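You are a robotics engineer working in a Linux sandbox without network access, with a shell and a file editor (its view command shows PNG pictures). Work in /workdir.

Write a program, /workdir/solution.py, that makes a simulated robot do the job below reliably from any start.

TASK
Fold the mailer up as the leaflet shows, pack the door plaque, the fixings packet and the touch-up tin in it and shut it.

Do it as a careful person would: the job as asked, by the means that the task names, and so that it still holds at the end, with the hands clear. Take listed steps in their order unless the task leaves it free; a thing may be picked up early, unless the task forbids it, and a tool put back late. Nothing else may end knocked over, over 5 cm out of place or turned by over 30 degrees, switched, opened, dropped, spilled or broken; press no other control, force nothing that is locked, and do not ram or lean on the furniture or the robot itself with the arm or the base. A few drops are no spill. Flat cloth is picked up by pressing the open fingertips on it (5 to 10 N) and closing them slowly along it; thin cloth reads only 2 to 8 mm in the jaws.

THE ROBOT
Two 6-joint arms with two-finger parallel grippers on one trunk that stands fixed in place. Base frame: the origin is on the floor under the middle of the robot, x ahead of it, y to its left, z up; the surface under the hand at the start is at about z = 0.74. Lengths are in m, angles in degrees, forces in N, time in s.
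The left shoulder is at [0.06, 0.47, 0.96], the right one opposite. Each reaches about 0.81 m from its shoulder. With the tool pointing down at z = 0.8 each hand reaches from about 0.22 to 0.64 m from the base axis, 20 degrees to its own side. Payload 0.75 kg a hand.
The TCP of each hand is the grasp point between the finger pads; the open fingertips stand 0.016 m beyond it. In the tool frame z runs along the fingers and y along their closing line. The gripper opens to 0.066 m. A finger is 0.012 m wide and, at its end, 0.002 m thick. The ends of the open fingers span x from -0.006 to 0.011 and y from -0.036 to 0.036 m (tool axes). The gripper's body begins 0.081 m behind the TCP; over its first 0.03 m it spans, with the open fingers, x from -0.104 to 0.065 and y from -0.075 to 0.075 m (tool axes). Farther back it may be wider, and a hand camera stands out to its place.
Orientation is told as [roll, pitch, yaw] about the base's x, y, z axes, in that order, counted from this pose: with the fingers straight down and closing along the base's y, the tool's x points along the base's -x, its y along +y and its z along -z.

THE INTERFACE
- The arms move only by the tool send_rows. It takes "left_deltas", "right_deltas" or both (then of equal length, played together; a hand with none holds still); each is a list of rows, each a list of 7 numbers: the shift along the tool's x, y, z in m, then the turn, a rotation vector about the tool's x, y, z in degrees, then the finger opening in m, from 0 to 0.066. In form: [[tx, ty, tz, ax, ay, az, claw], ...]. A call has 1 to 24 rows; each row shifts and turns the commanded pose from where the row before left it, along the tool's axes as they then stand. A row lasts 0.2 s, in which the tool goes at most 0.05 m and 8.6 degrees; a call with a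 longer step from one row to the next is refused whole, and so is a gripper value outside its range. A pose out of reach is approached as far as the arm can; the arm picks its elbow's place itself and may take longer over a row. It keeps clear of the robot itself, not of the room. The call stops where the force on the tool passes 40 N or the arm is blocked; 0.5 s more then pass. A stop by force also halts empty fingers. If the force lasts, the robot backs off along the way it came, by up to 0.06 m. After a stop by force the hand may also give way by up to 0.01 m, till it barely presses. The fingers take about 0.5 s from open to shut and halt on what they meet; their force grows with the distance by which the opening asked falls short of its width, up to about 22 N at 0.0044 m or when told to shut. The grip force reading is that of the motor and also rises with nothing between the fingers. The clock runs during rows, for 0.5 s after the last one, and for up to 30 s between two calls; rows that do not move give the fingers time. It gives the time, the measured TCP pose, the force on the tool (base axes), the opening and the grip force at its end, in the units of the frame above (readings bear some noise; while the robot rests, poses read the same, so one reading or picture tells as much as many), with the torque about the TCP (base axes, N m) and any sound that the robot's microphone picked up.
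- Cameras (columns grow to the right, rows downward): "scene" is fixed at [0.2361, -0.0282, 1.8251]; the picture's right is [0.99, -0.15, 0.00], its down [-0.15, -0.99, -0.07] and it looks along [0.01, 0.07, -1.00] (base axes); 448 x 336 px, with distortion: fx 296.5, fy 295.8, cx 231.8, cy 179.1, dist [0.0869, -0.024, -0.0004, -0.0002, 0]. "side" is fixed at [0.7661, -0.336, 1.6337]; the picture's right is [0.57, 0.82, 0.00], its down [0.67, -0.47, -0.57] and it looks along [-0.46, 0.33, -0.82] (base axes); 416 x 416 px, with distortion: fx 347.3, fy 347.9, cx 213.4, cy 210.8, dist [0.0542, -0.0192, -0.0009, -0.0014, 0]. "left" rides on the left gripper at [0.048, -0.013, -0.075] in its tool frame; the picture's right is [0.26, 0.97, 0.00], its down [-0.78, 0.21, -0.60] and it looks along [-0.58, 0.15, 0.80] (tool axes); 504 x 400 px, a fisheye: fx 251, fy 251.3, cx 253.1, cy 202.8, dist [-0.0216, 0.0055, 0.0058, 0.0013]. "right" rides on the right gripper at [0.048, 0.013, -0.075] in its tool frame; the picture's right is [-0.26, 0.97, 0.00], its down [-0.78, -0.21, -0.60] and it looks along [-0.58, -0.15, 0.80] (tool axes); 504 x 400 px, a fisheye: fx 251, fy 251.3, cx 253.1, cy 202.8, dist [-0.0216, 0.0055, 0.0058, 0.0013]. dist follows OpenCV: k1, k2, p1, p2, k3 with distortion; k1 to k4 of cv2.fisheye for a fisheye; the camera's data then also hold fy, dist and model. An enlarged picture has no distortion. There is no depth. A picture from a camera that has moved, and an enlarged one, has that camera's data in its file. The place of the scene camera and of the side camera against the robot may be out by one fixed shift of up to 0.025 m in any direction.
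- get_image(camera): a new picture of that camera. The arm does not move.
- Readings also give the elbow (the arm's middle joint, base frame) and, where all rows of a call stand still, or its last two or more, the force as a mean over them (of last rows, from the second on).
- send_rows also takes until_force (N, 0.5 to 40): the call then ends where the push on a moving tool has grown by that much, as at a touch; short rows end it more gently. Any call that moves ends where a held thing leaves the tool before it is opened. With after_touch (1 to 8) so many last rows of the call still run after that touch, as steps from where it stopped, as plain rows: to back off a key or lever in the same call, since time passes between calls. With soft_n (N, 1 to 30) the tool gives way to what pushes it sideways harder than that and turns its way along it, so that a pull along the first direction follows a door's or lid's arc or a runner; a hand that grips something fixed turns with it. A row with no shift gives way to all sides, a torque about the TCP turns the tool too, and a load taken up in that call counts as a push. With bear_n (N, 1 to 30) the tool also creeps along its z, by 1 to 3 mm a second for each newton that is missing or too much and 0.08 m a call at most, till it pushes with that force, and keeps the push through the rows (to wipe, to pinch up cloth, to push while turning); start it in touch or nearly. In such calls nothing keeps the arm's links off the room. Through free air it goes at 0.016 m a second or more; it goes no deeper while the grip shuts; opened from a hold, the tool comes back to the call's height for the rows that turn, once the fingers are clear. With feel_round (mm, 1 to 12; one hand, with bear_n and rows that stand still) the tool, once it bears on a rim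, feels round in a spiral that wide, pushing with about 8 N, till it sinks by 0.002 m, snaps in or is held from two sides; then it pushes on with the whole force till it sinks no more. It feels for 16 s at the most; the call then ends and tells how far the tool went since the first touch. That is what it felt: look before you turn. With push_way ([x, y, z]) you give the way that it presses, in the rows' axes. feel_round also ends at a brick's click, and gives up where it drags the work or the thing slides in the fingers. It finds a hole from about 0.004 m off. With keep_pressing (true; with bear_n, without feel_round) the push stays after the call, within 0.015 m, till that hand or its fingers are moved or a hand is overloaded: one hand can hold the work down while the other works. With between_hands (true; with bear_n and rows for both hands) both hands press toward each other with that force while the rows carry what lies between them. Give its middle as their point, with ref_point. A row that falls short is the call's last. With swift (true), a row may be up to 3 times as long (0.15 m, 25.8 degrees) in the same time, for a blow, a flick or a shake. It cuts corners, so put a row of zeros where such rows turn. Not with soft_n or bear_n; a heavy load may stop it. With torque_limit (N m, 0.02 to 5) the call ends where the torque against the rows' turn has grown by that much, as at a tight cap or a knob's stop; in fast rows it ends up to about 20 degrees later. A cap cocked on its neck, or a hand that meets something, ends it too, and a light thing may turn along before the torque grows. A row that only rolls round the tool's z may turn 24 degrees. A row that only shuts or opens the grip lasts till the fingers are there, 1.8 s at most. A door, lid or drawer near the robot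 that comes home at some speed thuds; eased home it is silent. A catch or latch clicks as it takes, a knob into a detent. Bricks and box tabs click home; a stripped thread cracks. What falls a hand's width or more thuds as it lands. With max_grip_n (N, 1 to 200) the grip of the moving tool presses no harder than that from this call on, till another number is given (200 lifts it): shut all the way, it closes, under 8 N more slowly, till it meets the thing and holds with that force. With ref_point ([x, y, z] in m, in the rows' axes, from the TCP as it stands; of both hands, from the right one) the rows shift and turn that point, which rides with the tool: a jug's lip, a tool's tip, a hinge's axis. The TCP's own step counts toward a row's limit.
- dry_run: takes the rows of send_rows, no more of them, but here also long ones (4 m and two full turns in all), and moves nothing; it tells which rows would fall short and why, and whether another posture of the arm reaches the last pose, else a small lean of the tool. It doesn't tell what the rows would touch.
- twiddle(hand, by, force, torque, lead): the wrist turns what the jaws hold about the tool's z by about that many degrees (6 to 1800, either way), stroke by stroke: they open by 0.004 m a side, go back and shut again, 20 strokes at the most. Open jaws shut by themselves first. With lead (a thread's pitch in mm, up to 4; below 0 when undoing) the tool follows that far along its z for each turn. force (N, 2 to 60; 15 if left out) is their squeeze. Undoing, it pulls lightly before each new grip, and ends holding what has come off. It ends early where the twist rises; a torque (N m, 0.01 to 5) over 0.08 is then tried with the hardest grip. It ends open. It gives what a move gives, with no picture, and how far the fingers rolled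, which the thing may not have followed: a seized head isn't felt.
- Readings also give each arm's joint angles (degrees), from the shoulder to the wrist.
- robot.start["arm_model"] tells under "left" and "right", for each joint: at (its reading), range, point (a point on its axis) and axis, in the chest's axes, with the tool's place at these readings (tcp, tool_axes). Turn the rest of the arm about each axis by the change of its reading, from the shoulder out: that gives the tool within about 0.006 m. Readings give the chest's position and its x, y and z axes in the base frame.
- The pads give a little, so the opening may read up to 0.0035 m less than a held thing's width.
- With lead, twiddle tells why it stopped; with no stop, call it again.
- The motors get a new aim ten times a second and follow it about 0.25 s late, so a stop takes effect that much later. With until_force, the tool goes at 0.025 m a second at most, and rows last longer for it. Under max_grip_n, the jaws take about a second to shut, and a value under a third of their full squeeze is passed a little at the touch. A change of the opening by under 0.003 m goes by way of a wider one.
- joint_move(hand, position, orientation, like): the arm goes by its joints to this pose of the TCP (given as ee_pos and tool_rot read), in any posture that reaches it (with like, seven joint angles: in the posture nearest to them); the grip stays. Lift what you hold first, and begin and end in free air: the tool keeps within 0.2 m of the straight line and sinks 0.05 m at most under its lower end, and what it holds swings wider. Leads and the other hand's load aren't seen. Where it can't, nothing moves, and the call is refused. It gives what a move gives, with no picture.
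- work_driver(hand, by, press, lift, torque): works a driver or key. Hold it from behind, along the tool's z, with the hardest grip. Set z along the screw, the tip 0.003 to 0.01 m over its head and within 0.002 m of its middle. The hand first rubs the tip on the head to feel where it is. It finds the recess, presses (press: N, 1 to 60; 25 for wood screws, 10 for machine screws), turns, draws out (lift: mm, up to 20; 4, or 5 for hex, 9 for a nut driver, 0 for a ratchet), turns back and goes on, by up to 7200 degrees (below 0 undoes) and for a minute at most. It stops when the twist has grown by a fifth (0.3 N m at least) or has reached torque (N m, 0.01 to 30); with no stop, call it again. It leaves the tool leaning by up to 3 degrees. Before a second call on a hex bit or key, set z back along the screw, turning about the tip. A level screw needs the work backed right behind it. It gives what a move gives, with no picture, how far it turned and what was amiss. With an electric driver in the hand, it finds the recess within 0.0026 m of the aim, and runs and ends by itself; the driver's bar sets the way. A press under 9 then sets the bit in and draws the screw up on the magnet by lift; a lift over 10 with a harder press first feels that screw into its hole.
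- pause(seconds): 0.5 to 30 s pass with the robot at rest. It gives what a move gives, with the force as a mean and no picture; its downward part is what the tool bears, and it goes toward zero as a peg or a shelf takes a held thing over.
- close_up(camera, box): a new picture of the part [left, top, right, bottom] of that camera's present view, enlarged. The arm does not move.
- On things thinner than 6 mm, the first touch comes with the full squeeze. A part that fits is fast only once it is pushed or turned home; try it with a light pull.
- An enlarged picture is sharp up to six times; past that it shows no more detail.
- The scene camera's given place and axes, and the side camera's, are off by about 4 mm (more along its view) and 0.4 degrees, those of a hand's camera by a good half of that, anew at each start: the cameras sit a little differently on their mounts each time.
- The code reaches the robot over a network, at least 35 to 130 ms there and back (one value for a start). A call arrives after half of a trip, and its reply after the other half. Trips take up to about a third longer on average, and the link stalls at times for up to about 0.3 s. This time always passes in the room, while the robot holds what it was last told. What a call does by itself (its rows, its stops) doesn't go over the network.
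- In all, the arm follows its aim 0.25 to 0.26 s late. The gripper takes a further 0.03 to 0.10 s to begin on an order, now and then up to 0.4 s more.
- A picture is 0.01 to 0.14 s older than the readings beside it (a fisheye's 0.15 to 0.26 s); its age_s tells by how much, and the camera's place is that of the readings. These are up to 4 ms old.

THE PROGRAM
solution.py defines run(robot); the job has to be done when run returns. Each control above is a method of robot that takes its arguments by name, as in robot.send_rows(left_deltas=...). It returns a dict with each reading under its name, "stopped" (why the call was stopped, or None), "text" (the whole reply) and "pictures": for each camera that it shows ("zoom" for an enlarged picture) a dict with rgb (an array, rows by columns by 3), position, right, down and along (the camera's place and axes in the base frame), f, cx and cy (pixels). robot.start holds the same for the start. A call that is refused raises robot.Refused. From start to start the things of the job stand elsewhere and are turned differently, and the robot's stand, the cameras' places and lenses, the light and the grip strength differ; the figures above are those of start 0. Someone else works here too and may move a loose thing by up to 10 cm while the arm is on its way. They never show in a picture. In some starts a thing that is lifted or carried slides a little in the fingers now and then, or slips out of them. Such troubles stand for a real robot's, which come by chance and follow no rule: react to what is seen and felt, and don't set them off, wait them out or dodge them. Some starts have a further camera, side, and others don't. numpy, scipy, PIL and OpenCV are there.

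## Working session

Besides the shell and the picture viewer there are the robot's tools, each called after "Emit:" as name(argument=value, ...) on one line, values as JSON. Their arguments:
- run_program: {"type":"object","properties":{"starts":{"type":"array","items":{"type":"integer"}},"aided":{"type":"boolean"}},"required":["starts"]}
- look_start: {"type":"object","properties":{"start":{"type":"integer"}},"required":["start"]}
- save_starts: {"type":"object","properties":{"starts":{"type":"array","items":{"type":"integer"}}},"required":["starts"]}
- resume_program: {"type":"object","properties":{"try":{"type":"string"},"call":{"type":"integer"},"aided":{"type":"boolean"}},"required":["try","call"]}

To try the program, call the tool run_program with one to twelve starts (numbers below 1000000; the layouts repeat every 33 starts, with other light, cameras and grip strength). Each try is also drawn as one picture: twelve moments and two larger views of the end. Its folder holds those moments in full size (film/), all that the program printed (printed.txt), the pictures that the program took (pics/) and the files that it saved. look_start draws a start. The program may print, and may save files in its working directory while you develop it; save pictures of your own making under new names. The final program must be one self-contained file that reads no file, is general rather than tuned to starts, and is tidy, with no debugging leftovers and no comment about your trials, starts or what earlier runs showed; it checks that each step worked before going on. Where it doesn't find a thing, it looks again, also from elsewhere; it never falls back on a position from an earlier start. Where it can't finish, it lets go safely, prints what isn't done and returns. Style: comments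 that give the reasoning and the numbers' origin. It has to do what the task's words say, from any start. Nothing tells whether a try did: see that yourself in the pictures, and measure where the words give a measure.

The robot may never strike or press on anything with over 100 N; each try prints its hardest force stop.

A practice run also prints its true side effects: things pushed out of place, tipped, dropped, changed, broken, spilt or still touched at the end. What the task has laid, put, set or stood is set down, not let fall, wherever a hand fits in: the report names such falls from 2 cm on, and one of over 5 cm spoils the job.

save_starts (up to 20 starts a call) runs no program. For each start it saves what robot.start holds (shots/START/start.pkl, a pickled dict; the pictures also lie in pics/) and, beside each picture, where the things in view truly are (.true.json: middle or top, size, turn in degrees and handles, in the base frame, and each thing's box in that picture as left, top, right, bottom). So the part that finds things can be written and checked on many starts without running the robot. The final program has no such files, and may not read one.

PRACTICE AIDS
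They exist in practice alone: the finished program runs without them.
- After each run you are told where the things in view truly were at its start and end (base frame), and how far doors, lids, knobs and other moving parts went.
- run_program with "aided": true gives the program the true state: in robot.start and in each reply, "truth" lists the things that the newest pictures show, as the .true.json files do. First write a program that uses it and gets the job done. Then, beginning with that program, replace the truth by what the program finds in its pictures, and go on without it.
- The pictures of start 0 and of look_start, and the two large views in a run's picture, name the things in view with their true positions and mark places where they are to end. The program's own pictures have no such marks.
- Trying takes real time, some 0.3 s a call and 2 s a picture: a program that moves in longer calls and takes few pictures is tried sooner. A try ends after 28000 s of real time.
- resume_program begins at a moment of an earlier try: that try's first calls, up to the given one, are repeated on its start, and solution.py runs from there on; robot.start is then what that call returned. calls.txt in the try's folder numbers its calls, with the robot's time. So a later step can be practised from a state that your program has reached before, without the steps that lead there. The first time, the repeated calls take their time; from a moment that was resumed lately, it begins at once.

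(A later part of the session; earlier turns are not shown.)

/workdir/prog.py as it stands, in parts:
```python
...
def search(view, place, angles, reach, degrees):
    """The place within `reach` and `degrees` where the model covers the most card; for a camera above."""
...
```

```bash
cd /workdir; for s in 86 89 90 95 77 70 93 87 91 92 98 85; do echo "=== $s"; grep -E "raise_front" runs/112_start$s/log.txt | sed -E 's/ R\[[^]]*\] e\[[^]]*\] g[0-9.]+ F\[[^]]*\]//' | cut -c1-190 | sed -n '3,7p;10,14p'; done | head -130
```

```text
=== 86
    raise_front:1564 181s L[ 23.1 -86.8  23.1] e[-2,0,-2] g65.9 F[0,-2,-10] front=29.2 Rbe=1.3 Rw=10.7 Rfe=0 back=52.9 lid=-9.8 Lfe=0.5 tuck=0.1  [386,10]-99.0
    raise_front:1564 182s L[ 24.2 -85.1  26.2] e[-1,1,1] g65.9 F[-1,0,-9] front=29.2 Rbe=1.3 Rw=10.7 Rfe=0 back=52.7 lid=-9.6 Lfe=0.5 tuck=0.1  [386,10]-99.0
    raise_front:1564 183s L[ 26.1 -86.3  26.6] e[1,0,1] g65.9 F[15,10,-6] Rbe=1.3 front=29.2 Rw=10.7 Rfe=0 back=52.5 lid=-9.5 Lfe=0.5 tuck=0.1  [386,10]-99.0
    raise_front:1566 187s L[20.2 -1.3 41.6] e[-5,3,-5] g30.3 F[12,4,4] Rbe=1.3 front=138.6 Rw=10.7 back=52.1 Rfe=-2.6 lid=-9 Lfe=-2.5  [386,10]-99.0
    raise_front:1571 189s L[20.3  2.1 38. ] e[-5,1,-4] g30.3 F[0,-6,13] Rbe=1.3 front=144.6 Rw=10.7 back=51.8 Rfe=-16.8 lid=-8.8 Lfe=-16.8  [387,10]-99.0
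    raise_front:1572 197s L[20.5  6.3 30.5] e[-4,0,-5] g29.5 F[-1,-7,13] Rbe=1.3 front=155.6 Rw=10.7 back=51.3 Rfe=-54.7 lid=-8.2 Lfe=-54.7  [387,10]-99.0
    raise_front:1573 198s L[18.5 -0.3 43.7] e[-6,6,-5] g30.3 F[0,0,-8] Rbe=1.3 front=138.2 Rw=10.7 back=51.1 Rfe=-26 lid=-8 Lfe=-26  [387,10]-99.0
    raise_front:1574 201s L[19.   0.1 46. ] e[-6,6,-3] g30.2 F[1,1,-7] Rbe=1.3 front=136.7 Rw=9.1 back=87.1 lid=-13.5 Rfe=-26 Lfe=-25.9 Lbe=0.2  [387,10]-100.0
    raise_front:1575 203s L[ 23.8 -36.6  60.4] e[-1,3,0] g29.9 F[15,12,-6] Rbe=1.3 front=94.3 Rw=9 back=87.1 Rfe=-26 lid=-13.5 Lfe=-25.9 tuck=0.1  [387,10]-101.0
#21 raise_front:1577 208s moved[1,1,-2] err[-0.  -0.2  0. ] back=87(-1) Lfe=-26(+0) Rfe=-26(+13) sh0.91/185
=== 89
    raise_front:1564 205s L[ 23.9 -87.7  23.4] e[-1,-1,-1] g66.0 F[7,4,-7] front=29 Rbe=1.3 Rw=4.6 Rfe=0.2 back=53 lid=-3.9 Lfe=0.2 tuck=0.1  [389,12]-98.0
    raise_front:1564 206s L[ 23.3 -86.2  24. ] e[-2,1,0] g66.0 F[4,2,-6] front=29 Rbe=1.3 Rw=4.7 Rfe=0.2 back=52.8 lid=-3.9 Lfe=0.2 tuck=0.1  [389,12]-98.0
    raise_front:1564 207s L[ 26.  -85.5  26.1] e[1,1,2] g66.0 F[0,1,-5] front=29 Rbe=1.3 Rw=4.8 Rfe=0.2 back=52.7 lid=-3.8 Lfe=0.2 tuck=0.1  [389,12]-98.0
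    raise_front:1566 212s L[19.5 -3.4 39.3] e[-5,1,-7] g31.2 F[11,0,5] Rbe=1.3 front=138.8 Rw=5.2 back=52 Rfe=-2.7 lid=-3.7 Lfe=-2.7  [390,12]-98.0
    raise_front:1571 214s L[21.   1.3 36.6] e[-4,-1,-5] g30.8 F[3,-4,13] Rbe=1.3 front=144.4 Rw=5.5 back=51.5 Rfe=-16.3 lid=-3.4 Lfe=-16.3  [392,11]-99.0
    raise_front:1572 222s L[21.3  5.5 29.6] e[-3,-1,-6] g29.4 F[-1,-6,14] Rbe=1.3 front=155.7 Rw=5.8 back=51 Rfe=-54.7 lid=-3 Lfe=-54.7  [392,10]-99.0
    raise_front:1573 223s L[19.5 -2.2 41.7] e[-5,4,-7] g29.9 F[-4,-4,-6] Rbe=1.3 front=136.5 Rw=5.9 back=50.8 Rfe=-25.2 lid=-2.9 Lfe=-25.2  [392,10]-99.0
    raise_front:1574 226s L[20.2 -1.8 43.5] e[-5,4,-5] g29.8 F[2,1,-6] Rbe=0.7 front=135.2 Rw=2.8 back=88.5 lid=-8.9 Rfe=-25.2 Lfe=-25.2 Lbe=0.1  [392,11]-99.0
    raise_front:1575 227s L[ 24.2 -37.1  60.7] e[-1,3,1] g29.7 F[15,12,-6] Rbe=0.7 front=91.7 Rw=2.9 back=88.4 Rfe=-25.2 lid=-8.8 Lfe=-25.2 tuck=0.1  [392,11]-99.0
#19 raise_front:1577 233s moved[2,2,-1] err[-0.1 -0.8 -0.1] back=88(-0) Lfe=-25(+0) Rfe=-25(+10) sh0.62/179
=== 90
    raise_front:1564 207s L[ 22.6 -86.4  25.1] e[-2,0,0] g66.0 F[8,6,-7] front=29.5 Rbe=1.3 Rw=4.3 Rfe=0.4 back=54.9 lid=-4.2 Lfe=0.1 tuck=0.1  [392,7]-97.0
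    raise_front:1564 208s L[ 22.7 -85.7  25.7] e[-2,1,1] g66.0 F[-14,-8,3] front=29.5 Rbe=1.3 Rw=4.3 Rfe=0.4 back=54.8 lid=-4.2 Lfe=0.1 tuck=0.1  [392,7]-97.0
    raise_front:1564 209s L[ 25.8 -86.8  26. ] e[1,0,1] g66.0 F[-16,-9,3] front=29.5 Rbe=1.3 Rw=4.4 Rfe=0.4 back=54.7 lid=-4.2 Lfe=0.1 tuck=0.1  [392,7]-97.0
    raise_front:1566 213s L[20.3 -4.1 40.5] e[-4,0,-6] g30.6 F[13,5,2] Rbe=1.3 front=138.1 Rw=4.7 back=54.2 Rfe=-2.3 lid=-4 Lfe=-2.3  [393,8]-98.0
    raise_front:1571 215s L[20.8  0.5 36.2] e[-4,-1,-5] g30.3 F[1,-7,15] Rbe=1.3 front=145 Rw=4.8 back=54 Rfe=-17.4 lid=-4 Lfe=-17.4  [394,7]-98.0
    raise_front:1572 224s L[20.6  4.8 29.1] e[-4,-2,-6] g29.7 F[1,-4,13] Rbe=1.3 front=155.9 Rw=4.8 back=53.9 Rfe=-55.7 lid=-3.9 Lfe=-55.7  [394,7]-98.0
    raise_front:1573 225s L[19.1 -3.1 41.6] e[-6,3,-7] g30.0 F[-1,-1,-9] Rbe=1.3 front=137.5 Rw=4.9 back=53.8 Rfe=-26.4 lid=-3.8 Lfe=-26.4  [394,7]-98.0
    raise_front:1574 228s L[20.5 -3.4 43.6] e[-4,3,-5] g30.0 F[2,1,-8] Rbe=0.9 front=136.3 Rw=2.7 back=89.3 lid=-7.3 Rfe=-26.4 Lfe=-26.4 Lbe=0.2  [393,7]-97.0
    raise_front:1575 230s L[ 24.1 -40.3  59.2] e[-1,0,-1] g30.0 F[15,12,-6] Rbe=0.9 front=92.1 Rw=2.8 back=89.3 Rfe=-26.4 lid=-7.2 Lfe=-26.4 tuck=0.1  [393,6]-97.0
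#18 raise_front:1577 235s moved[1,0,0] err[-0.1 -0.2 -0.1] back=89(+0) Lfe=-26(+0) Rfe=-26(+11) sh0.72/218
=== 95
    raise_front:1564 156s L[ 25.8 -86.8  25.3] e[1,0,0] g66.0 F[-3,-4,-7] front=29.5 Rbe=1.3 Rw=0.5 Rfe=0.3 back=56.1 lid=-4.7 Lfe=0.2 tuck=0.1  [403,8]-98.0
    raise_front:1566 160s L[19.6 -4.2 39.1] e[-5,0,-7] g30.6 F[13,6,3] Rbe=1.3 front=137.7 Rw=0.2 back=55.6 Rfe=-1.9 lid=-4.6 Lfe=-1.9  [404,8]-98.0
    raise_front:1571 163s L[20.7  0.6 35.4] e[-4,-1,-6] g30.6 F[1,-6,14] Rbe=1.3 front=144.4 Rw=0.6 back=55.4 Rfe=-15.7 lid=-4.5 Lfe=-15.7  [405,7]-98.0
    raise_front:1571 165s L[20.9  2.4 32.8] e[-4,-2,-5] g30.6 F[0,-5,18] Rbe=1.3 front=148.5 Rw=0.7 back=55.3 Rfe=-27.2 lid=-4.4 Lfe=-27.2  [405,7]-98.0
    raise_front:1571 167s L[20.9  3.9 30.8] e[-4,-3,-4] g30.3 F[-1,-5,20] Rbe=1.3 front=152.1 Rw=0.7 back=55.2 Rfe=-39.4 lid=-4.4 Lfe=-39.4  [405,7]-99.0
    raise_front:1574 175s L[20.5 -3.6 43.4] e[-4,3,-5] g30.0 F[-1,-1,-7] Rbe=1.3 front=134.2 Rw=0.2 back=89.1 lid=-7.6 Rfe=-25.4 Lfe=-25.4 Lbe=0.1  [405,7]-98.0
    raise_front:1575 177s L[ 23.9 -40.2  58.4] e[-1,0,-2] g30.0 F[14,12,-5] Rbe=1.3 front=91.6 Rw=0.3 back=89.1 Rfe=-25.4 lid=-7.6 Lfe=-25.4 tuck=0.1  [405,7]-98.0
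#16 raise_front:1577 182s moved[0,2,0] err[ 0.2 -1.1 -0. ] back=89(-0) Lfe=-25(+0) Rfe=-25(+2) sh0.96/303
== raise_front 120
=== 77
    raise_front:1564 247s L[ 25.1 -88.3  25.4] e[0,-2,1] g66.1 F[5,3,-8] front=29.5 Rbe=1.3 Rw=4.6 Rfe=0.1 back=56 lid=-1.4 Lfe=0.1 tuck=0.1  [394,8]-97.0
    raise_front:1564 248s L[ 24.3 -88.4  24.7] e[-1,-2,0] g66.1 F[-10,-7,5] front=29.5 Rbe=1.3 Rw=4.6 Rfe=0.1 back=55.9 lid=-1.4 Lfe=0.1 tuck=0.1  [394,8]-97.0
    raise_front:1564 249s L[ 24.7 -87.2  24.4] e[0,0,0] g66.1 F[-14,-8,3] front=29.5 Rbe=1.3 Rw=4.6 Rfe=0.1 back=55.8 lid=-1.4 Lfe=0.1 tuck=0.1  [394,8]-97.0
    raise_front:1566 253s L[17.6 -4.3 38.7] e[-7,0,-8] g30.5 F[12,3,3] front=138.3 Rbe=1.3 Rw=4.6 back=55.4 Rfe=-2.3 lid=-1.4 Lfe=-2.3  [396,9]-98.0
    raise_front:1571 256s L[19.   1.2 35.8] e[-6,0,-6] g30.2 F[3,-5,14] front=144.6 Rbe=1.3 Rw=4.6 back=55.2 Rfe=-16.6 lid=-1.8 Lfe=-16.6  [399,7]-99.0
    raise_front:1572 264s L[19.1  5.5 27.9] e[-6,-1,-7] g29.6 F[-1,-6,15] front=157 Rbe=1.3 Rw=4.6 back=54.9 Rfe=-59.1 lid=-1.8 Lfe=-59.1  [399,7]-99.0
    raise_front:1573 265s L[17.3 -1.9 43.9] e[-7,4,-5] g29.9 F[-2,-3,-8] Rbe=1.3 front=134 Rw=4.6 back=54.8 Rfe=-27.8 lid=-1.8 Lfe=-27.8  [399,7]-99.0
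    raise_front:1574 268s L[19.1 -1.7 46.8] e[-6,4,-2] g30.2 F[1,0,-7] Rbe=1.3 front=133 Rw=4.6 back=90.4 lid=-4 Rfe=-27.8 Lfe=-27.8 Lbe=0.2  [397,7]-98.0
    raise_front:1575 270s L[ 23.9 -37.6  61.3] e[-1,2,1] g29.7 F[16,11,-6] Rbe=1.3 front=92.3 Rw=4.6 back=90.4 Rfe=-27.8 lid=-4 Lfe=-27.8 tuck=0.1  [397,7]-98.0
#29 raise_front:1577 276s moved[1,3,-1] err[ 0.7 -0.5  0.1] back=90(-0) Lfe=-28(+0) Rfe=-28(+13) sh0.69/189
=== 70
    raise_front:1564 199s L[ 24.3 -87.8  24.1] e[-1,-1,0] g66.0 F[5,2,-7] front=29.2 Rbe=0.8 Rw=13.5 Rfe=0.6 back=54.9 lid=-14 Lfe=0.1 tuck=0.1  [400,10]-100.0
    raise_front:1564 200s L[ 24.6 -87.2  25. ] e[0,0,0] g66.0 F[-3,-4,-6] front=29.2 Rbe=0.8 Rw=13.5 Rfe=0.6 back=54.8 lid=-13.8 Lfe=0.1 tuck=0.1  [400,10]-100.0
    raise_front:1566 205s L[20.8 -2.2 41.2] e[-4,2,-5] g31.2 F[10,4,4] Rbe=0.7 front=138.9 Rw=13.1 back=54.1 Rfe=-4.5 lid=-13.3 Lfe=-4.5  [401,10]-101.0
    raise_front:1571 207s L[21.7  3.3 37.1] e[-3,1,-4] g30.6 F[1,-3,16] Rbe=0.6 front=145.8 Rw=13 back=54 Rfe=-19.2 lid=-13 Lfe=-19.2  [402,9]-101.0
    raise_front:1571 209s L[21.6  5.2 34.5] e[-3,1,-4] g30.6 F[2,-4,18] Rbe=0.6 front=149.8 Rw=12.9 back=53.9 Rfe=-30.5 lid=-12.9 Lfe=-30.5  [402,9]-101.0
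    raise_front:1573 216s L[18.2 -2.4 42.7] e[-7,3,-6] g30.6 F[-4,-4,-8] Rbe=0.6 front=136.5 Rw=12.7 back=53.6 Rfe=-32 lid=-12.5 Lfe=-32  [402,9]-101.0
    raise_front:1574 220s L[19.2 -1.9 45. ] e[-6,4,-4] g30.6 F[-2,-2,-6] Rbe=0.3 front=135.3 Rw=12.1 back=89.1 lid=-17 Rfe=-32 Lfe=-32 Lbe=0.2  [402,9]-101.0
    raise_front:1575 221s L[ 24.1 -37.4  61.3] e[-1,2,1] g30.2 F[15,14,-5] Rbe=0.3 front=93.6 Rw=12.2 back=89.1 Rfe=-32 lid=-16.9 Lfe=-32 tuck=0.1  [402,9]-101.0
#18 raise_front:1577 227s moved[1,2,0] err[ 0.3 -1.2 -0.2] back=89(-0) Lfe=-32(+18) Rfe=-32(+19) sh0.81/118
== raise_front 140
=== 93
    raise_front:1564 170s L[ 26.6 -84.1  27.8] e[2,2,1] g65.8 F[-2,0,-8] front=29.5 Rbe=1.3 Rw=2 Rfe=0.2 back=53.8 lid=-1.3 Lfe=0.1 tuck=0.1  [391,9]-97.0
    raise_front:1564 171s L[ 26.2 -85.3  28.1] e[1,1,2] g65.8 F[9,6,-7] front=29.5 Rbe=1.3 Rw=2 Rfe=0.2 back=53.7 lid=-1.3 Lfe=0.1 tuck=0.1  [391,9]-97.0
    raise_front:1564 172s L[ 24.2 -87.1  22.5] e[-1,-1,-4] g65.8 F[-3,-2,4] front=29.5 Rbe=1.3 Rw=2 Rfe=0.2 back=53.6 lid=-1.3 Lfe=0.1 tuck=0.1  [391,9]-97.0
    raise_front:1566 176s L[18.9 -4.6 38.5] e[-6,-1,-8] g30.8 F[10,2,3] front=138.3 Rbe=1.2 Rw=2.1 back=52.9 Rfe=-2.4 lid=-1 Lfe=-2.3  [393,9]-98.0
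    raise_front:1571 178s L[20.6  0.2 35.1] e[-4,-2,-6] g30.5 F[1,-6,15] front=144.5 Rbe=1.2 Rw=2.1 back=52.6 Rfe=-16.4 lid=-0.9 Lfe=-16.4  [396,7]-98.0
    raise_front:1572 187s L[20.8  4.6 27.9] e[-4,-2,-7] g29.6 F[2,-2,14] front=156.6 Rbe=1.2 Rw=2.5 back=52.2 Rfe=-57.6 lid=-0.8 Lfe=-57.6  [396,7]-98.0
    raise_front:1573 188s L[15.3 -1.7 41. ] e[-10,4,-8] g29.9 F[-2,-2,-7] front=136.8 Rbe=1.2 Rw=2.6 back=52.1 Rfe=-27 lid=-0.7 Lfe=-27  [396,7]-98.0
    raise_front:1574 191s L[16.4 -1.6 43. ] e[-9,4,-6] g29.9 F[-1,-2,-7] Rbe=0.9 front=135.3 Rw=2.6 back=88.9 lid=-3.2 Rfe=-27 Lfe=-27 Lbe=0.1  [395,7]-98.0
    raise_front:1575 192s L[ 21.3 -36.4  63.2] e[-4,3,3] g29.7 F[15,13,-6] Rbe=0.9 front=92 Rw=2.6 back=88.9 Rfe=-26.9 lid=-3.1 Lfe=-26.9 tuck=0.1  [395,7]-98.0
#16 raise_front:1577 198s moved[1,5,-2] err[-0.1 -0.8  0. ] back=89(-1) Lfe=-27(+14) Rfe=-27(+14) sh0.80/162
=== 87
    raise_front:1564 200s L[ 25.6 -87.   24.2] e[1,-1,-1] g66.0 F[4,3,-8] front=29.7 Rbe=1.2 Rw=13.4 Rfe=0.1 back=54.4 lid=-13.5 Lfe=0.2 tuck=0.1  [397,12]-99.0
    raise_front:1564 201s L[ 25.8 -87.   25.6] e[1,-1,0] g66.0 F[2,1,-9] front=29.7 Rbe=1.2 Rw=13.4 Rfe=0.1 back=54.3 lid=-13.3 Lfe=0.2 tuck=0.1  [397,12]-99.0
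    raise_front:1566 205s L[21.  -3.7 42.2] e[-4,0,-4] g30.9 F[12,5,3] Rbe=1.2 front=138.3 Rw=13.4 back=53.8 Rfe=-2.4 lid=-12.8 Lfe=-2.3  [397,12]-99.0
    raise_front:1571 208s L[22.   1.5 38.4] e[-3,0,-3] g30.5 F[1,-6,14] Rbe=1.2 front=144.8 Rw=13 back=53.4 Rfe=-17.1 lid=-12.2 Lfe=-17.1  [399,10]-99.0
    raise_front:1571 210s L[21.9  3.8 35.7] e[-3,-1,-2] g30.7 F[1,-6,17] Rbe=1.2 front=149.1 Rw=13 back=53.3 Rfe=-28.2 lid=-12 Lfe=-28.2  [399,10]-99.0
    raise_front:1573 217s L[19.2 -4.  44.3] e[-6,2,-4] g30.4 F[-1,-1,-9] Rbe=1.2 front=135.2 Rw=12.8 back=52.7 Rfe=-27.9 lid=-11.3 Lfe=-27.9  [399,10]-99.0
    raise_front:1574 220s L[19.7 -3.3 46.7] e[-5,3,-2] g30.4 F[2,0,-6] Rbe=0.6 front=134 Rw=12.4 back=87.8 lid=-16.1 Rfe=-27.9 Lfe=-27.9 Lbe=0.2  [399,10]-100.0
    raise_front:1575 222s L[ 25.9 -38.1  63.3] e[1,2,3] g30.3 F[16,13,-5] Rbe=0.6 front=92.9 Rw=12.3 back=87.7 Rfe=-27.9 lid=-16 Lfe=-27.9 tuck=0.1  [399,10]-100.0
#18 raise_front:1577 227s moved[1,2,-1] err[ 0.3 -0.4  0. ] back=88(-0) Lfe=-28(+1) Rfe=-28(+14) sh0.60/169
== raise_front 141
=== 91
    raise_front:1564 182s L[ 25.5 -85.6  24.4] e[0,0,-2] g66.1 F[-1,-1,-9] front=30.3 Rbe=1 Rw=13.9 Rfe=0.1 back=54.9 lid=-14.4 Lfe=0.2 tuck=0.1  [395,10]-99.0
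    raise_front:1564 183s L[ 26.8 -84.9  27.6] e[2,1,2] g66.1 F[9,8,-8] Rbe=1 front=30.3 Rw=13.8 Rfe=0.1 back=54.8 lid=-14.3 Lfe=0.2 tuck=0.1  [395,10]-99.0
    raise_front:1564 184s L[ 23.9 -86.4  25.8] e[-1,0,0] g66.1 F[-13,-10,3] front=30.3 Rbe=1 Rw=13.8 Rfe=0.1 back=54.7 lid=-14.2 Lfe=0.2 tuck=0.1  [395,10]-99.0
    raise_front:1566 188s L[19.3 -6.  38.7] e[-5,-2,-8] g31.3 F[10,3,5] Rbe=1 front=139.1 Rw=13.8 back=54.4 Rfe=-2.9 lid=-13.9 Lfe=-2.8  [395,10]-99.0
    raise_front:1571 190s L[20.5 -0.5 36.1] e[-4,-2,-5] g30.8 F[1,-6,15] Rbe=1 front=145.2 Rw=13.2 back=54.3 Rfe=-18.1 lid=-13.5 Lfe=-18.1  [398,8]-99.0
    raise_front:1572 198s L[20.7  4.5 27.8] e[-4,-2,-7] g29.9 F[0,-6,13] Rbe=1 front=158.6 Rw=12.9 back=54 Rfe=-64.3 lid=-13.1 Lfe=-64.3  [398,8]-99.0
    raise_front:1573 200s L[16.7 -2.6 42.5] e[-8,3,-6] g30.2 F[-2,-3,-8] Rbe=1 front=136.4 Rw=12.9 back=54 Rfe=-31.1 lid=-13 Lfe=-31.1  [398,8]-99.0
    raise_front:1574 203s L[17.7 -2.3 45.2] e[-7,4,-4] g30.1 F[0,-1,-7] Rbe=0.9 front=135.4 Rw=13 back=88.3 lid=-16.3 Rfe=-31.1 Lfe=-31.1 Lbe=0.2  [397,8]-99.0
    raise_front:1575 204s L[ 23.2 -37.9  61.7] e[-2,2,2] g30.0 F[15,14,-6] Rbe=0.9 front=93.2 Rw=12.9 back=88.2 Rfe=-31.1 lid=-16.3 Lfe=-31.1 tuck=0.1  [398,8]-99.0
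#16 raise_front:1577 210s moved[1,3,-1] err[ 0.5 -1.1  0. ] back=88(-0) Lfe=-31(+1) Rfe=-31(+16) sh0.65/191
=== 92
    raise_front:1564 216s L[ 22.4 -88.4  22.3] e[-2,-1,-2] g66.1 F[-1,0,-8] front=29 Rbe=1.1 Rw=13.1 Rfe=0.2 back=55.2 lid=-14.7 Lfe=0.2 tuck=0.1  [399,11]-100.0
    raise_front:1564 217s L[ 26.1 -85.6  24.9] e[1,1,1] g66.1 F[3,2,-7] front=29 Rbe=1.1 Rw=13.1 Rfe=0.2 back=55.1 lid=-14.6 Lfe=0.2 tuck=0.1  [399,11]-100.0
    raise_front:1564 218s L[ 22.2 -89.1  21.9] e[-3,-2,-2] g66.1 F[12,9,-8] front=29 Rbe=1.1 Rw=13 Rfe=0.2 back=55 lid=-14.5 Lfe=0.2 tuck=0.1  [399,11]-100.0
    raise_front:1566 222s L[18.3 -3.4 39.4] e[-6,1,-7] g30.6 F[10,4,7] Rbe=1 front=139 Rw=13 back=54.7 Rfe=-2.6 lid=-14.1 Lfe=-2.6  [399,11]-100.0
    raise_front:1571 224s L[19.5  2.  36.2] e[-5,0,-5] g30.6 F[2,-6,14] Rbe=0.9 front=144.9 Rw=12.9 back=54.5 Rfe=-17.3 lid=-13.9 Lfe=-17.3  [401,9]-101.0
    raise_front:1572 232s L[19.7  6.1 29. ] e[-5,0,-6] g29.8 F[2,-5,14] Rbe=0.9 front=156 Rw=12.6 back=54.2 Rfe=-55.8 lid=-13.4 Lfe=-55.8  [402,9]-101.0
    raise_front:1573 233s L[16.  -4.2 41.8] e[-9,2,-7] g29.9 F[-1,-1,-7] Rbe=0.9 front=134.9 Rw=12.6 back=54.1 Rfe=-26 lid=-13.3 Lfe=-26  [402,9]-101.0
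    raise_front:1574 236s L[16.4 -3.9 43.2] e[-8,2,-6] g29.9 F[0,-1,-6] Rbe=0.7 front=132.8 Rw=11.9 back=89.5 Rfe=-26 lid=-17.9 Lfe=-26 Lbe=0.2  [402,10]-101.0
    raise_front:1575 238s L[ 24.1 -38.   59.9] e[-1,2,0] g30.3 F[13,14,-6] Rbe=0.7 front=91.7 Rw=11.9 back=89.5 Rfe=-26 lid=-17.9 Lfe=-26 tuck=0.1  [403,10]-101.0
#26 raise_front:1577 243s moved[1,4,-1] err[-0.5 -1.3  0. ] back=90(-1) Lfe=-26(+1) Rfe=-26(+10) sh0.63/160
=== 98
    raise_front:1564 176s L[ 22.6 -87.2  23.1] e[-2,-1,-3] g66.0 F[-3,-3,3] front=30.5 Rbe=1.3 Rw=13.5 Rfe=0.1 back=54.9 lid=-13.7 Lfe=0.1 tuck=0.1  [400,12]-100.0
    raise_front:1564 177s L[ 22.5 -88.   23.1] e[-2,-2,-3] g66.0 F[-2,-1,-9] front=30.5 Rbe=1.3 Rw=13.4 Rfe=0.1 back=54.7 lid=-13.5 Lfe=0.1 tuck=0.1  [400,13]-100.0
    raise_front:1564 178s L[ 26.6 -85.3  26.7] e[2,1,1] g66.0 F[4,3,-8] Rbe=1 front=30.5 Rw=13.3 Rfe=0.1 back=54.7 lid=-13.5 Lfe=0.1 tuck=0.1  [400,13]-100.0
    raise_front:1566 182s L[21.7 -3.4 42.6] e[-3,0,-4] g30.2 F[14,6,4] Rbe=1 front=138.4 Rw=13.1 back=54.4 Rfe=-2.5 lid=-13.2 Lfe=-2.4  [400,13]-100.0
    raise_front:1571 184s L[22.4  1.9 38.7] e[-3,0,-3] g30.2 F[2,-5,14] Rbe=0.6 front=144.8 Rw=12.8 back=54.2 Rfe=-17.1 lid=-12.9 Lfe=-17.1  [401,11]-100.0
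    raise_front:1572 192s L[22.5  5.9 31.4] e[-2,0,-4] g29.2 F[2,-5,12] Rbe=0.6 front=155.5 Rw=12.7 back=53.8 Rfe=-54.4 lid=-12.3 Lfe=-54.4  [402,11]-100.0
    raise_front:1573 193s L[16.  -1.7 44.1] e[-9,5,-5] g30.0 F[-1,-3,-8] Rbe=0.6 front=137.3 Rw=12.7 back=53.7 Rfe=-25.6 lid=-12.1 Lfe=-25.6  [402,11]-100.0
    raise_front:1574 197s L[17.3 -1.5 46.6] e[-8,5,-2] g30.0 F[1,0,-7] Rbe=0.6 front=136.9 Rw=12.2 back=87.5 lid=-15.4 Rfe=-25.6 Lfe=-25.6 Lbe=0.1  [399,11]-100.0
    raise_front:1575 198s L[ 23.8 -34.9  62.6] e[-1,5,2] g29.8 F[15,14,-5] Rbe=0.6 front=98.4 Rw=12.1 back=87.4 Rfe=-25.6 lid=-15.4 Lfe=-25.6 tuck=0.1  [399,11]-101.0
#16 raise_front:1577 204s moved[1,0,-1] err[ 0.2 -0.4 -0.1] back=88(-0) Lfe=-26(+12) Rfe=-26(+13) sh0.80/125
=== 85
    raise_front:1564 165s L[ 24.6 -87.5  23.4] e[0,-1,-1] g66.2 F[11,9,-8] front=29 Rbe=1.3 Rw=12.7 Rfe=0.1 back=54.1 lid=-12.1 Lfe=0.2 tuck=0.1  [395,14]-100.0
    raise_front:1564 166s L[ 25.1 -87.1  25.3] e[0,0,1] g66.2 F[14,12,-7] front=29 Rbe=1.3 Rw=12.7 Rfe=0.1 back=54 lid=-12 Lfe=0.2 tuck=0.1  [395,14]-100.0
    raise_front:1566 171s L[19.9 -3.  41. ] e[-5,1,-6] g30.5 F[11,4,7] Rbe=1.2 front=139.1 Rw=12.7 back=53.4 Rfe=-3 lid=-11.5 Lfe=-2.9  [395,14]-100.0
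    raise_front:1571 173s L[21.   2.3 37.7] e[-4,0,-4] g30.3 F[2,-3,14] Rbe=1.2 front=145 Rw=12.4 back=53 Rfe=-17.8 lid=-10.8 Lfe=-17.8  [397,12]-100.0
    raise_front:1571 175s L[21.   4.6 34.9] e[-4,0,-3] g30.3 F[-1,-6,18] Rbe=1.2 front=149.5 Rw=12.4 back=52.8 Rfe=-29.2 lid=-10.6 Lfe=-29.2  [397,12]-100.0
    raise_front:1573 182s L[18.1 -3.1 43.4] e[-7,3,-5] g30.0 F[-1,-1,-8] Rbe=1.2 front=135.8 Rw=12.3 back=52.3 Rfe=-29.2 lid=-9.9 Lfe=-29.2  [398,12]-100.0
    raise_front:1574 186s L[18.3 -2.3 45.5] e[-7,4,-3] g29.8 F[-1,0,-6] Rbe=0.9 front=134.7 Rw=11 back=88.1 lid=-15.2 Rfe=-29.2 Lfe=-29.2 Lbe=0.1  [398,13]-101.0
    raise_front:1575 187s L[ 25.1 -36.6  63.7] e[0,3,4] g29.6 F[16,15,-5] Rbe=0.9 front=93.4 Rw=10.9 back=88 Rfe=-29.2 lid=-15.1 Lfe=-29.2 tuck=0.1  [398,13]-101.0
#18 raise_front:1577 193s moved[1,3,-1] err[-0.3 -0.9  0. ] back=88(-0) Lfe=-29(+0) Rfe=-29(+15) sh0.57/167
```

```bash
cd /workdir; cat > /tmp/g1.py <<'E'
import re,sys,glob
key=sys.argv[2]
for d in sorted(glob.glob(f'/workdir/runs/{sys.argv[1]}_start*')):
    seq=[]
    for l in open(d+'/log.txt'):
        m=re.search(r'(?:^|\s)'+key+r'=(-?[\d.]+)',l); f=re.search(r'(\w+):\d+',l)
        if m and f:
            if seq and seq[-1][0]==f[1]: seq[-1][2]=m[1]
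            else: seq.append([f[1],m[1],m[1]])
    print(d[-2:],' '.join(f'{a[:9]}:{b}>{c}' if b!=c else f'{a[:9]}:{b}' for a,b,c in seq[int(sys.argv[3]):]))
E
python3 /tmp/g1.py 112 front 1; for s in 87 92; do echo == $s; grep -E "crease_tuck|look_at|bring_lid|tuck_in|shut_lid" runs/112_start$s/log.txt | cut -c1-230 | sed -E 's/(Rbe|Lbe|Lfe|Rfe|Rw|Lw)=[-0-9.]+ //g' | head -26; done
```

```text
70 raise_fro:29.2>93.6 fold_ear:85.5>84.9 straighte:81.3>92.6 click_sid:90.3 fold_ear:90.3>91 hook_side:91 roll_side:90 click_sid:89.9 follow_ma:90 left_wing:90 bring_lid:87.4>87.3 tuck_in:87.3>84.6
77 raise_fro:29.5>92.3 fold_ear:82.3>83.6 straighte:82.2>92.6 click_sid:90.9>89.6 fold_ear:89.4>90.3 crease_tu:90 follow_ma:90 left_wing:90 bring_lid:85.6 tuck_in:85.6>84.5
85 raise_fro:29>93.4 fold_ear:86.3>86.1 straighte:82.8>92.6 click_sid:91>89.8 fold_ear:89.8>91.2 crease_tu:91
86 raise_fro:29.2>94.3 fold_ear:85.3>84.7 straighte:82.2>92.6 click_sid:89.1>84 fold_ear:84>84.2 click_sid:84.2 bring_lid:84.1 tuck_in:84.1>83.3
87 raise_fro:29.7>92.9 fold_ear:87.5>87 straighte:82.6>92.6 click_sid:91 fold_ear:90.8>91 hook_side:91 roll_side:91 click_sid:91.1 crease_tu:91 fold_wing:91 follow_ma:91 left_wing:91 fold_wing:91 bring_lid:87.6 tuck_in:87.6>90.7
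89 raise_fro:29>91.7 fold_ear:84.6>84.9 straighte:82.2>92.6 click_sid:90.9>90.6 fold_ear:90.6>90.8 roll_side:91 click_sid:90.7 crease_tu:91 follow_ma:91 left_wing:91 fold_wing:91 bring_lid:87.2 tuck_in:87.2>83
90 raise_fro:29.5>92.1 fold_ear:92>88.5 click_sid:86.6 fold_ear:86.6>88.1 click_sid:88 bring_lid:87.1 tuck_in:87.1>83.5
91 raise_fro:30.3>93.2 fold_ear:86.3>85.7 straighte:82>92.6 click_sid:91 hand_over:91 fold_ear:91 hook_side:91 roll_side:90 click_sid:90 follow_ma:90 left_wing:90 fold_wing:90 bring_lid:86.8 tuck_in:86.8>91.2
92 raise_fro:29>91.7 fold_ear:83.6>83 straighte:81.5>92.6 click_sid:90 fold_ear:90>90.7 hook_side:91 roll_side:91 click_sid:90.6>91 crease_tu:91 follow_ma:91 left_wing:91 fold_wing:91 bring_lid:87.6 tuck_in:87.6>83.6
93 raise_fro:29.5>92
95 raise_fro:29.5>91.6 fold_ear:86.2 straighte:82.4>92.6 click_sid:90.9 hand_over:91 slide:91 fold_ear:90.8>90 hook_side:90 roll_side:90 click_sid:90.5>90 crease_tu:90 fold_wing:90 slide:90 follow_ma:90 left_wing:90 fold_wing:90 bring_lid:88.3 tuck_in:88.3>83.3
98 raise_fro:30.5>98.4 fold_ear:82.3>85.9 straighte:83.4>92.6 click_sid:90.7 hand_over:90 fold_ear:90.5>91.2 roll_side:91 crease_tu:91
== 87
#36 crease_tuck:1736 434s moved[0,-7,0] err[0.9 5.6 0.2] Rw=-1(+2) front=91(-5) lid=-24(+2) tuck=52(-3) sh0.46/70@-22,50
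== crease_tuck 269
#53 shut_lid:1835 631s moved[-1,-3,0] err[0.2 3.  0.1] tuck=52(-1) sh0.69/180@-25,51
    bring_lid_forward:1789 636s L[-36.8  89.1 222.2] e[-2,-3,-6] g66.2 F[-11,-14,0] R[ 81.1 -39.9  94.7] e[-1,2,5] g0.0 F[9,-7,6] tuck=51.6 front=87.6 lid=-25.9 back=83  [367,-1]-91.0
    bring_lid_forward:1791 637s L[ -2.7  89.  157.6] e[-3,-3,-8] g66.2 F[-13,-14,2] R[ 79.6 -40.8  85.9] e[-2,1,5] g0.0 F[6,-8,6] tuck=51.6 lid=-25.9 front=87.6 back=83  [367,-1]-91.0
    bring_lid_forward:1792 638s L[  1.5  92.9 169.7] e[1,1,4] g66.2 F[3,6,-6] R[ 79.7 -39.4  84.8] e[-2,2,4] g0.0 F[-1,2,5] tuck=51.6 lid=-25.9 front=87.6 back=83  [367,-1]-91.0
    bring_lid_forward:1792 639s L[ -0.1  90.4 162.9] e[0,-1,-3] g66.2 F[-1,0,2] R[ 82.1 -42.2  80.4] e[0,0,-1] g0.0 F[0,1,4] tuck=51.6 lid=-25.9 front=87.6 back=83  [367,-1]-91.0
    bring_lid_forward:1792 640s L[ -1.9  92.3 166.5] e[-2,0,1] g66.2 F[3,3,-7] R[ 82.3 -42.5  80.1] e[0,0,-1] g0.0 F[1,1,4] tuck=51.6 lid=-25.9 front=87.6 back=83  [367,-1]-91.0
    bring_lid_forward:1792 641s L[  0.6  93.6 167.7] e[1,2,2] g66.2 F[-12,-15,-1] R[ 82.5 -42.5  79.7] e[0,0,-1] g0.0 F[1,1,4] tuck=51.6 lid=-25.9 front=87.6 back=83  [367,-1]-91.0
    bring_lid_forward:1793 644s L[  0.3  90.8 154.5] e[0,-1,1] g66.2 F[2,2,5] R[ 81.2 -41.8  73.5] e[-1,0,2] g0.0 F[1,-3,23] tuck=51.6 lid=-25.9 front=87.6 back=83  [367,-1]-91.0
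    bring_lid_forward:1794 649s L[ -0.4 -53.1 140.3] e[-1,3,5] g66.2 F[7,9,1] R[ 81.6 -42.   72.8] e[0,0,2] g0.0 F[0,0,24] tuck=51.6 lid=56.6 front=87.6  [367,-1]-90.0
    bring_lid_forward:1794 650s L[ -0.4 -53.4 140.2] e[-1,2,5] g66.2 F[6,9,1] R[ 81.7 -42.1  72.7] e[0,0,2] g0.0 F[0,-2,23] tuck=51.6 lid=56.7 front=87.6  [367,-1]-90.0
    bring_lid_forward:1795 652s L[  0.5 -23.4 240.2] e[0,3,2] g66.2 F[1,1,-9] R[ 81.7 -42.1  72.7] e[0,0,2] g0.0 F[1,-1,23] tuck=51.6 front=87.6 lid=29.7 back=83.8  [367,-1]-90.0
    bring_lid_forward:1796 655s L[-170.4  -24.6  235.3] e[0,0,2] g66.2 F[8,12,-2] R[131.5 -40.5 103.2] e[0,1,3] g0.0 F[-9,9,-9] tuck=51.6 lid=29.7 front=87.6 back=83.8  [367,-1]-90.0
    bring_lid_forward:1797 658s L[-180.5    1.4  259.3] e[-1,1,4] g66.2 F[-1,-3,-7] R[181.1  -0.1 257. ] e[1,0,2] g65.9 F[-3,1,-9] tuck=51.6 lid=29.7  [367,-1]-90.0
#54 bring_lid_forward:1797 658s moved[0,-3,0] err[ 0.6 -0.3 -0.1] tuck=52(+1) Rt=88(-5) lid=30(-0) Ri=91(+7) sh0.37/131@30,52 sh0.37/132@29,52 sh0.38/131@29,52
== bring_lid_forward 395
    tuck_in:1810 664s L[ 22.6  11.6 204.1] e[-1,0,3] g66.2 F[-12,-10,0] R[70.4 93.8 51.8] e[0,-2,-4] g0.0 F[10,-15,6] tuck=51.6 back=83.8 lid=29.7 front=87.6  [367,-1]-90.0
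    tuck_in:1812 666s L[ 22.5   8.3 190. ] e[-1,0,2] g66.2 F[1,2,7] R[28.3 85.3 50.7] e[0,-3,-5] g0.0 F[11,-16,7] tuck=51.6 back=83.8 lid=29.7  [367,-1]-90.0
    tuck_in:1813 666s L[ 24.4   8.5 188.5] e[1,0,0] g66.2 F[-12,-11,2] R[27.3 89.7 57.1] e[-1,2,1] g0.0 F[0,0,-8] tuck=51.6 back=83.8 lid=29.7  [367,-1]-90.0
    tuck_in:1813 668s L[ 24.5   8.3 189.3] e[1,0,1] g66.2 F[12,10,-4] R[27.2 90.1 58.7] e[-1,2,3] g0.0 F[-8,10,-9] tuck=51.6 back=83.8 lid=29.7  [367,-1]-90.0
    tuck_in:1813 669s L[ 23.5   8.3 189.4] e[0,0,1] g66.2 F[14,14,-3] R[28.1 89.  54.5] e[0,1,-2] g0.0 F[-1,-1,4] tuck=51.6 back=83.8 lid=29.7  [367,-1]-90.0
    tuck_in:1813 670s L[ 22.7   9.2 188.1] e[-1,0,0] g66.2 F[-11,-11,1] R[29.4 86.4 54.4] e[1,-1,-2] g0.0 F[-12,20,-10] tuck=51.6 back=83.8 lid=29.7  [367,-1]-90.0
    tuck_in:1815 672s L[ 20.8 -15.7 143.3] e[-3,4,-3] g66.2 F[17,11,-1] R[29.6 65.7 54.2] e[2,0,-2] g0.0 F[-11,20,-10] tuck=69.3 back=83.8 lid=46.7 front=87.6  [367,-1]-90.0
    tuck_in:1820 673s L[ 20.3 -17.4 122.6] e[-4,5,-2] g66.2 F[3,1,8] R[29.6 65.7 54.5] e[2,0,-2] g0.0 F[-10,19,-10] tuck=87.5 back=83.8 lid=53.9 front=87.6  [367,-1]-91.0
    tuck_in:1820 674s L[ 23.4 -16.4 110.5] e[-1,3,2] g66.2 F[2,-1,8] R[30.1 66.3 54.8] e[2,0,-1] g0.0 F[-12,20,-10] tuck=97.9 lid=59.7 back=83.8 front=87.6  [367,-2]-90.0
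== 92
#44 crease_tuck:1736 439s moved[-1,-2,-1] err[-0.1  0.3  0.1] front=91(-1) lid=-19(-1) tuck=40(+1) sh0.62/115@-20,41
== crease_tuck 305
#61 shut_lid:1835 640s moved[1,0,0] err[-0.8  0.6 -0.2] tuck=41(-0) Li=93(+5) sh0.62/248@-24,40
    bring_lid_forward:1789 644s L[-36.4  94.6 230. ] e[-1,5,-1] g66.0 F[-11,-15,-1] R[ 82.3 -43.4  92.9] e[0,-1,3] g0.1 F[7,-8,5] tuck=40.8 front=87.6 lid=-23.6 back=83.2  [369,-3]-89.0
    bring_lid_forward:1791 645s L[ -0.5  94.6 166.2] e[0,5,-1] g66.0 F[-12,-14,1] R[ 81.1 -41.6  82.4] e[-1,0,1] g0.1 F[7,-8,6] tuck=40.8 lid=-23.6 front=87.6 back=83.2  [369,-3]-89.0
    bring_lid_forward:1792 646s L[  1.3  91.3 170.8] e[1,2,3] g66.0 F[12,18,-4] R[ 80.  -40.8  82.3] e[-2,1,1] g0.1 F[-1,1,5] tuck=40.8 lid=-23.6 front=87.6 back=83.2  [369,-3]-89.0
    bring_lid_forward:1792 647s L[ -2.5  83.5 162.9] e[-2,-6,-5] g66.0 F[1,2,3] R[ 80. -41.  89.] e[-2,1,8] g0.1 F[-5,7,-10] tuck=40.8 lid=-23.6 front=87.6 back=83.2  [369,-3]-89.0
    bring_lid_forward:1792 648s L[ -1.2  86.8 164. ] e[-1,-3,-3] g66.0 F[-10,-12,0] R[ 82.4 -40.7  80.8] e[0,1,0] g0.1 F[-2,4,4] tuck=40.8 lid=-23.6 front=87.6 back=83.2  [369,-3]-89.0
    bring_lid_forward:1792 648s L[  0.8  89.3 169. ] e[1,0,1] g66.0 F[-11,-14,0] R[ 82.  -42.   79.6] e[0,0,-1] g0.1 F[7,-9,4] tuck=40.8 lid=-23.6 front=87.6 back=83.2  [369,-3]-89.0
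    bring_lid_forward:1793 651s L[  1.9  89.  157.4] e[2,-1,2] g66.0 F[-1,0,5] R[ 82.4 -42.   69.9] e[0,0,-1] g0.1 F[-4,4,16] tuck=40.8 lid=-23.5 front=87.6 back=83.2 t3 [369,-4]-89.0
    bring_lid_forward:1794 656s L[  3.1 -52.2 145.2] e[3,4,10] g66.0 F[4,7,3] R[ 82.4 -43.6  69.5] e[0,-1,-1] g0.1 F[-4,2,17] tuck=40.9 lid=55.5 front=87.6 t2 [365,-3]-88.0
    bring_lid_forward:1794 657s L[  3.1 -52.5 145. ] e[3,3,10] g66.0 F[4,6,2] R[ 82.4 -43.6  69.4] e[0,-1,-1] g0.1 F[-5,2,16] tuck=40.9 lid=55.5 front=87.6 t2 [365,-4]-88.0
    bring_lid_forward:1795 659s L[  1.3 -26.8 245.5] e[1,-1,7] g66.0 F[1,0,-8] R[ 82.5 -43.7  69.4] e[0,-2,-1] g0.1 F[-4,2,18] tuck=40.9 front=87.6 lid=28.9 back=83.8 t2 [365,-4]-88.0
    bring_lid_forward:1796 662s L[-171.8  -22.8  238.2] e[-2,2,5] g66.0 F[7,13,-1] R[131.5 -43.2 101.3] e[-1,-1,1] g0.1 F[-7,9,-9] tuck=40.9 front=87.6 lid=28.8 back=83.8  [364,-6]-87.0
    bring_lid_forward:1797 664s L[-179.9    0.9  262.7] e[0,1,8] g66.0 F[-1,0,-8] R[180.8   4.  254.8] e[1,4,0] g65.6 F[0,0,-8] tuck=40.9 lid=28.8  [364,-6]-87.0
#62 bring_lid_forward:1797 664s moved[4,-6,2] err[-0.4 -0.1 -0.1] tuck=41(+1) Rt=90(-7) lid=29(-1) Ri=90(+8) sh0.52/224@28,41 sh0.53/230@28,42 sh0.54/232@28,42
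== bring_lid_forward 439
    tuck_in:1810 670s L[ 25.2  21.2 214.6] e[2,-1,5] g66.0 F[-13,-11,-1] R[69.1 96.7 53. ] e[-1,1,-3] g0.0 F[8,-18,5] tuck=40.9 back=83.8 lid=28.8 front=87.6  [364,-6]-87.0
    tuck_in:1812 671s L[ 26.5  15.4 202.4] e[3,-1,5] g66.0 F[2,3,6] R[26.9 86.1 52.8] e[-1,-2,-3] g0.0 F[10,-18,6] tuck=40.9 back=83.8 lid=28.8  [364,-6]-87.0
    tuck_in:1813 672s L[ 22.4  15.6 195.4] e[-1,-1,-2] g66.0 F[3,2,5] R[30.  85.5 49.2] e[2,-2,-7] g0.0 F[-12,21,-9] tuck=40.9 back=83.8 lid=28.8  [364,-6]-87.0
    tuck_in:1813 673s L[ 24.   17.8 199.8] e[1,2,2] g66.0 F[-12,-12,-1] R[27.2 88.4 55.3] e[-1,0,-1] g0.0 F[0,-3,-8] tuck=40.9 back=83.8 lid=28.8  [364,-6]-87.0
    tuck_in:1813 674s L[ 23.5  14.9 198.6] e[0,-1,1] g66.0 F[3,1,4] R[26.9 88.8 57.6] e[-1,1,2] g0.0 F[-6,7,-9] tuck=40.9 back=83.8 lid=28.8  [364,-6]-87.0
    tuck_in:1813 675s L[ 23.1  16.2 197.2] e[0,0,0] g66.0 F[2,3,6] R[27.7 88.7 57.2] e[0,1,1] g0.0 F[-9,16,-9] tuck=40.9 back=83.8 lid=28.8  [364,-6]-87.0
    tuck_in:1815 677s L[ 23.2 -17.6 143.5] e[-1,2,-3] g66.0 F[2,3,7] R[29.1 67.4 57.5] e[1,1,2] g0.0 F[-9,20,-9] tuck=70.5 back=83.8 lid=45.3 front=87.6  [364,-5]-87.0
    tuck_in:1820 678s L[ 21.5 -18.2 123.5] e[-3,4,-1] g66.0 F[2,2,9] R[29.  67.4 57.7] e[1,1,2] g0.0 F[-9,20,-9] tuck=84.7 back=83.8 lid=52.2 front=87.6  [367,-4]-88.0
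    tuck_in:1820 679s L[ 23.4 -17.7 109.6] e[-1,2,1] g66.0 F[2,0,8] R[29.  67.9 58.1] e[1,2,2] g0.0 F[-9,17,-10] tuck=93.4 back=83.8 lid=58.6 front=87.6  [367,-5]-88.0
```

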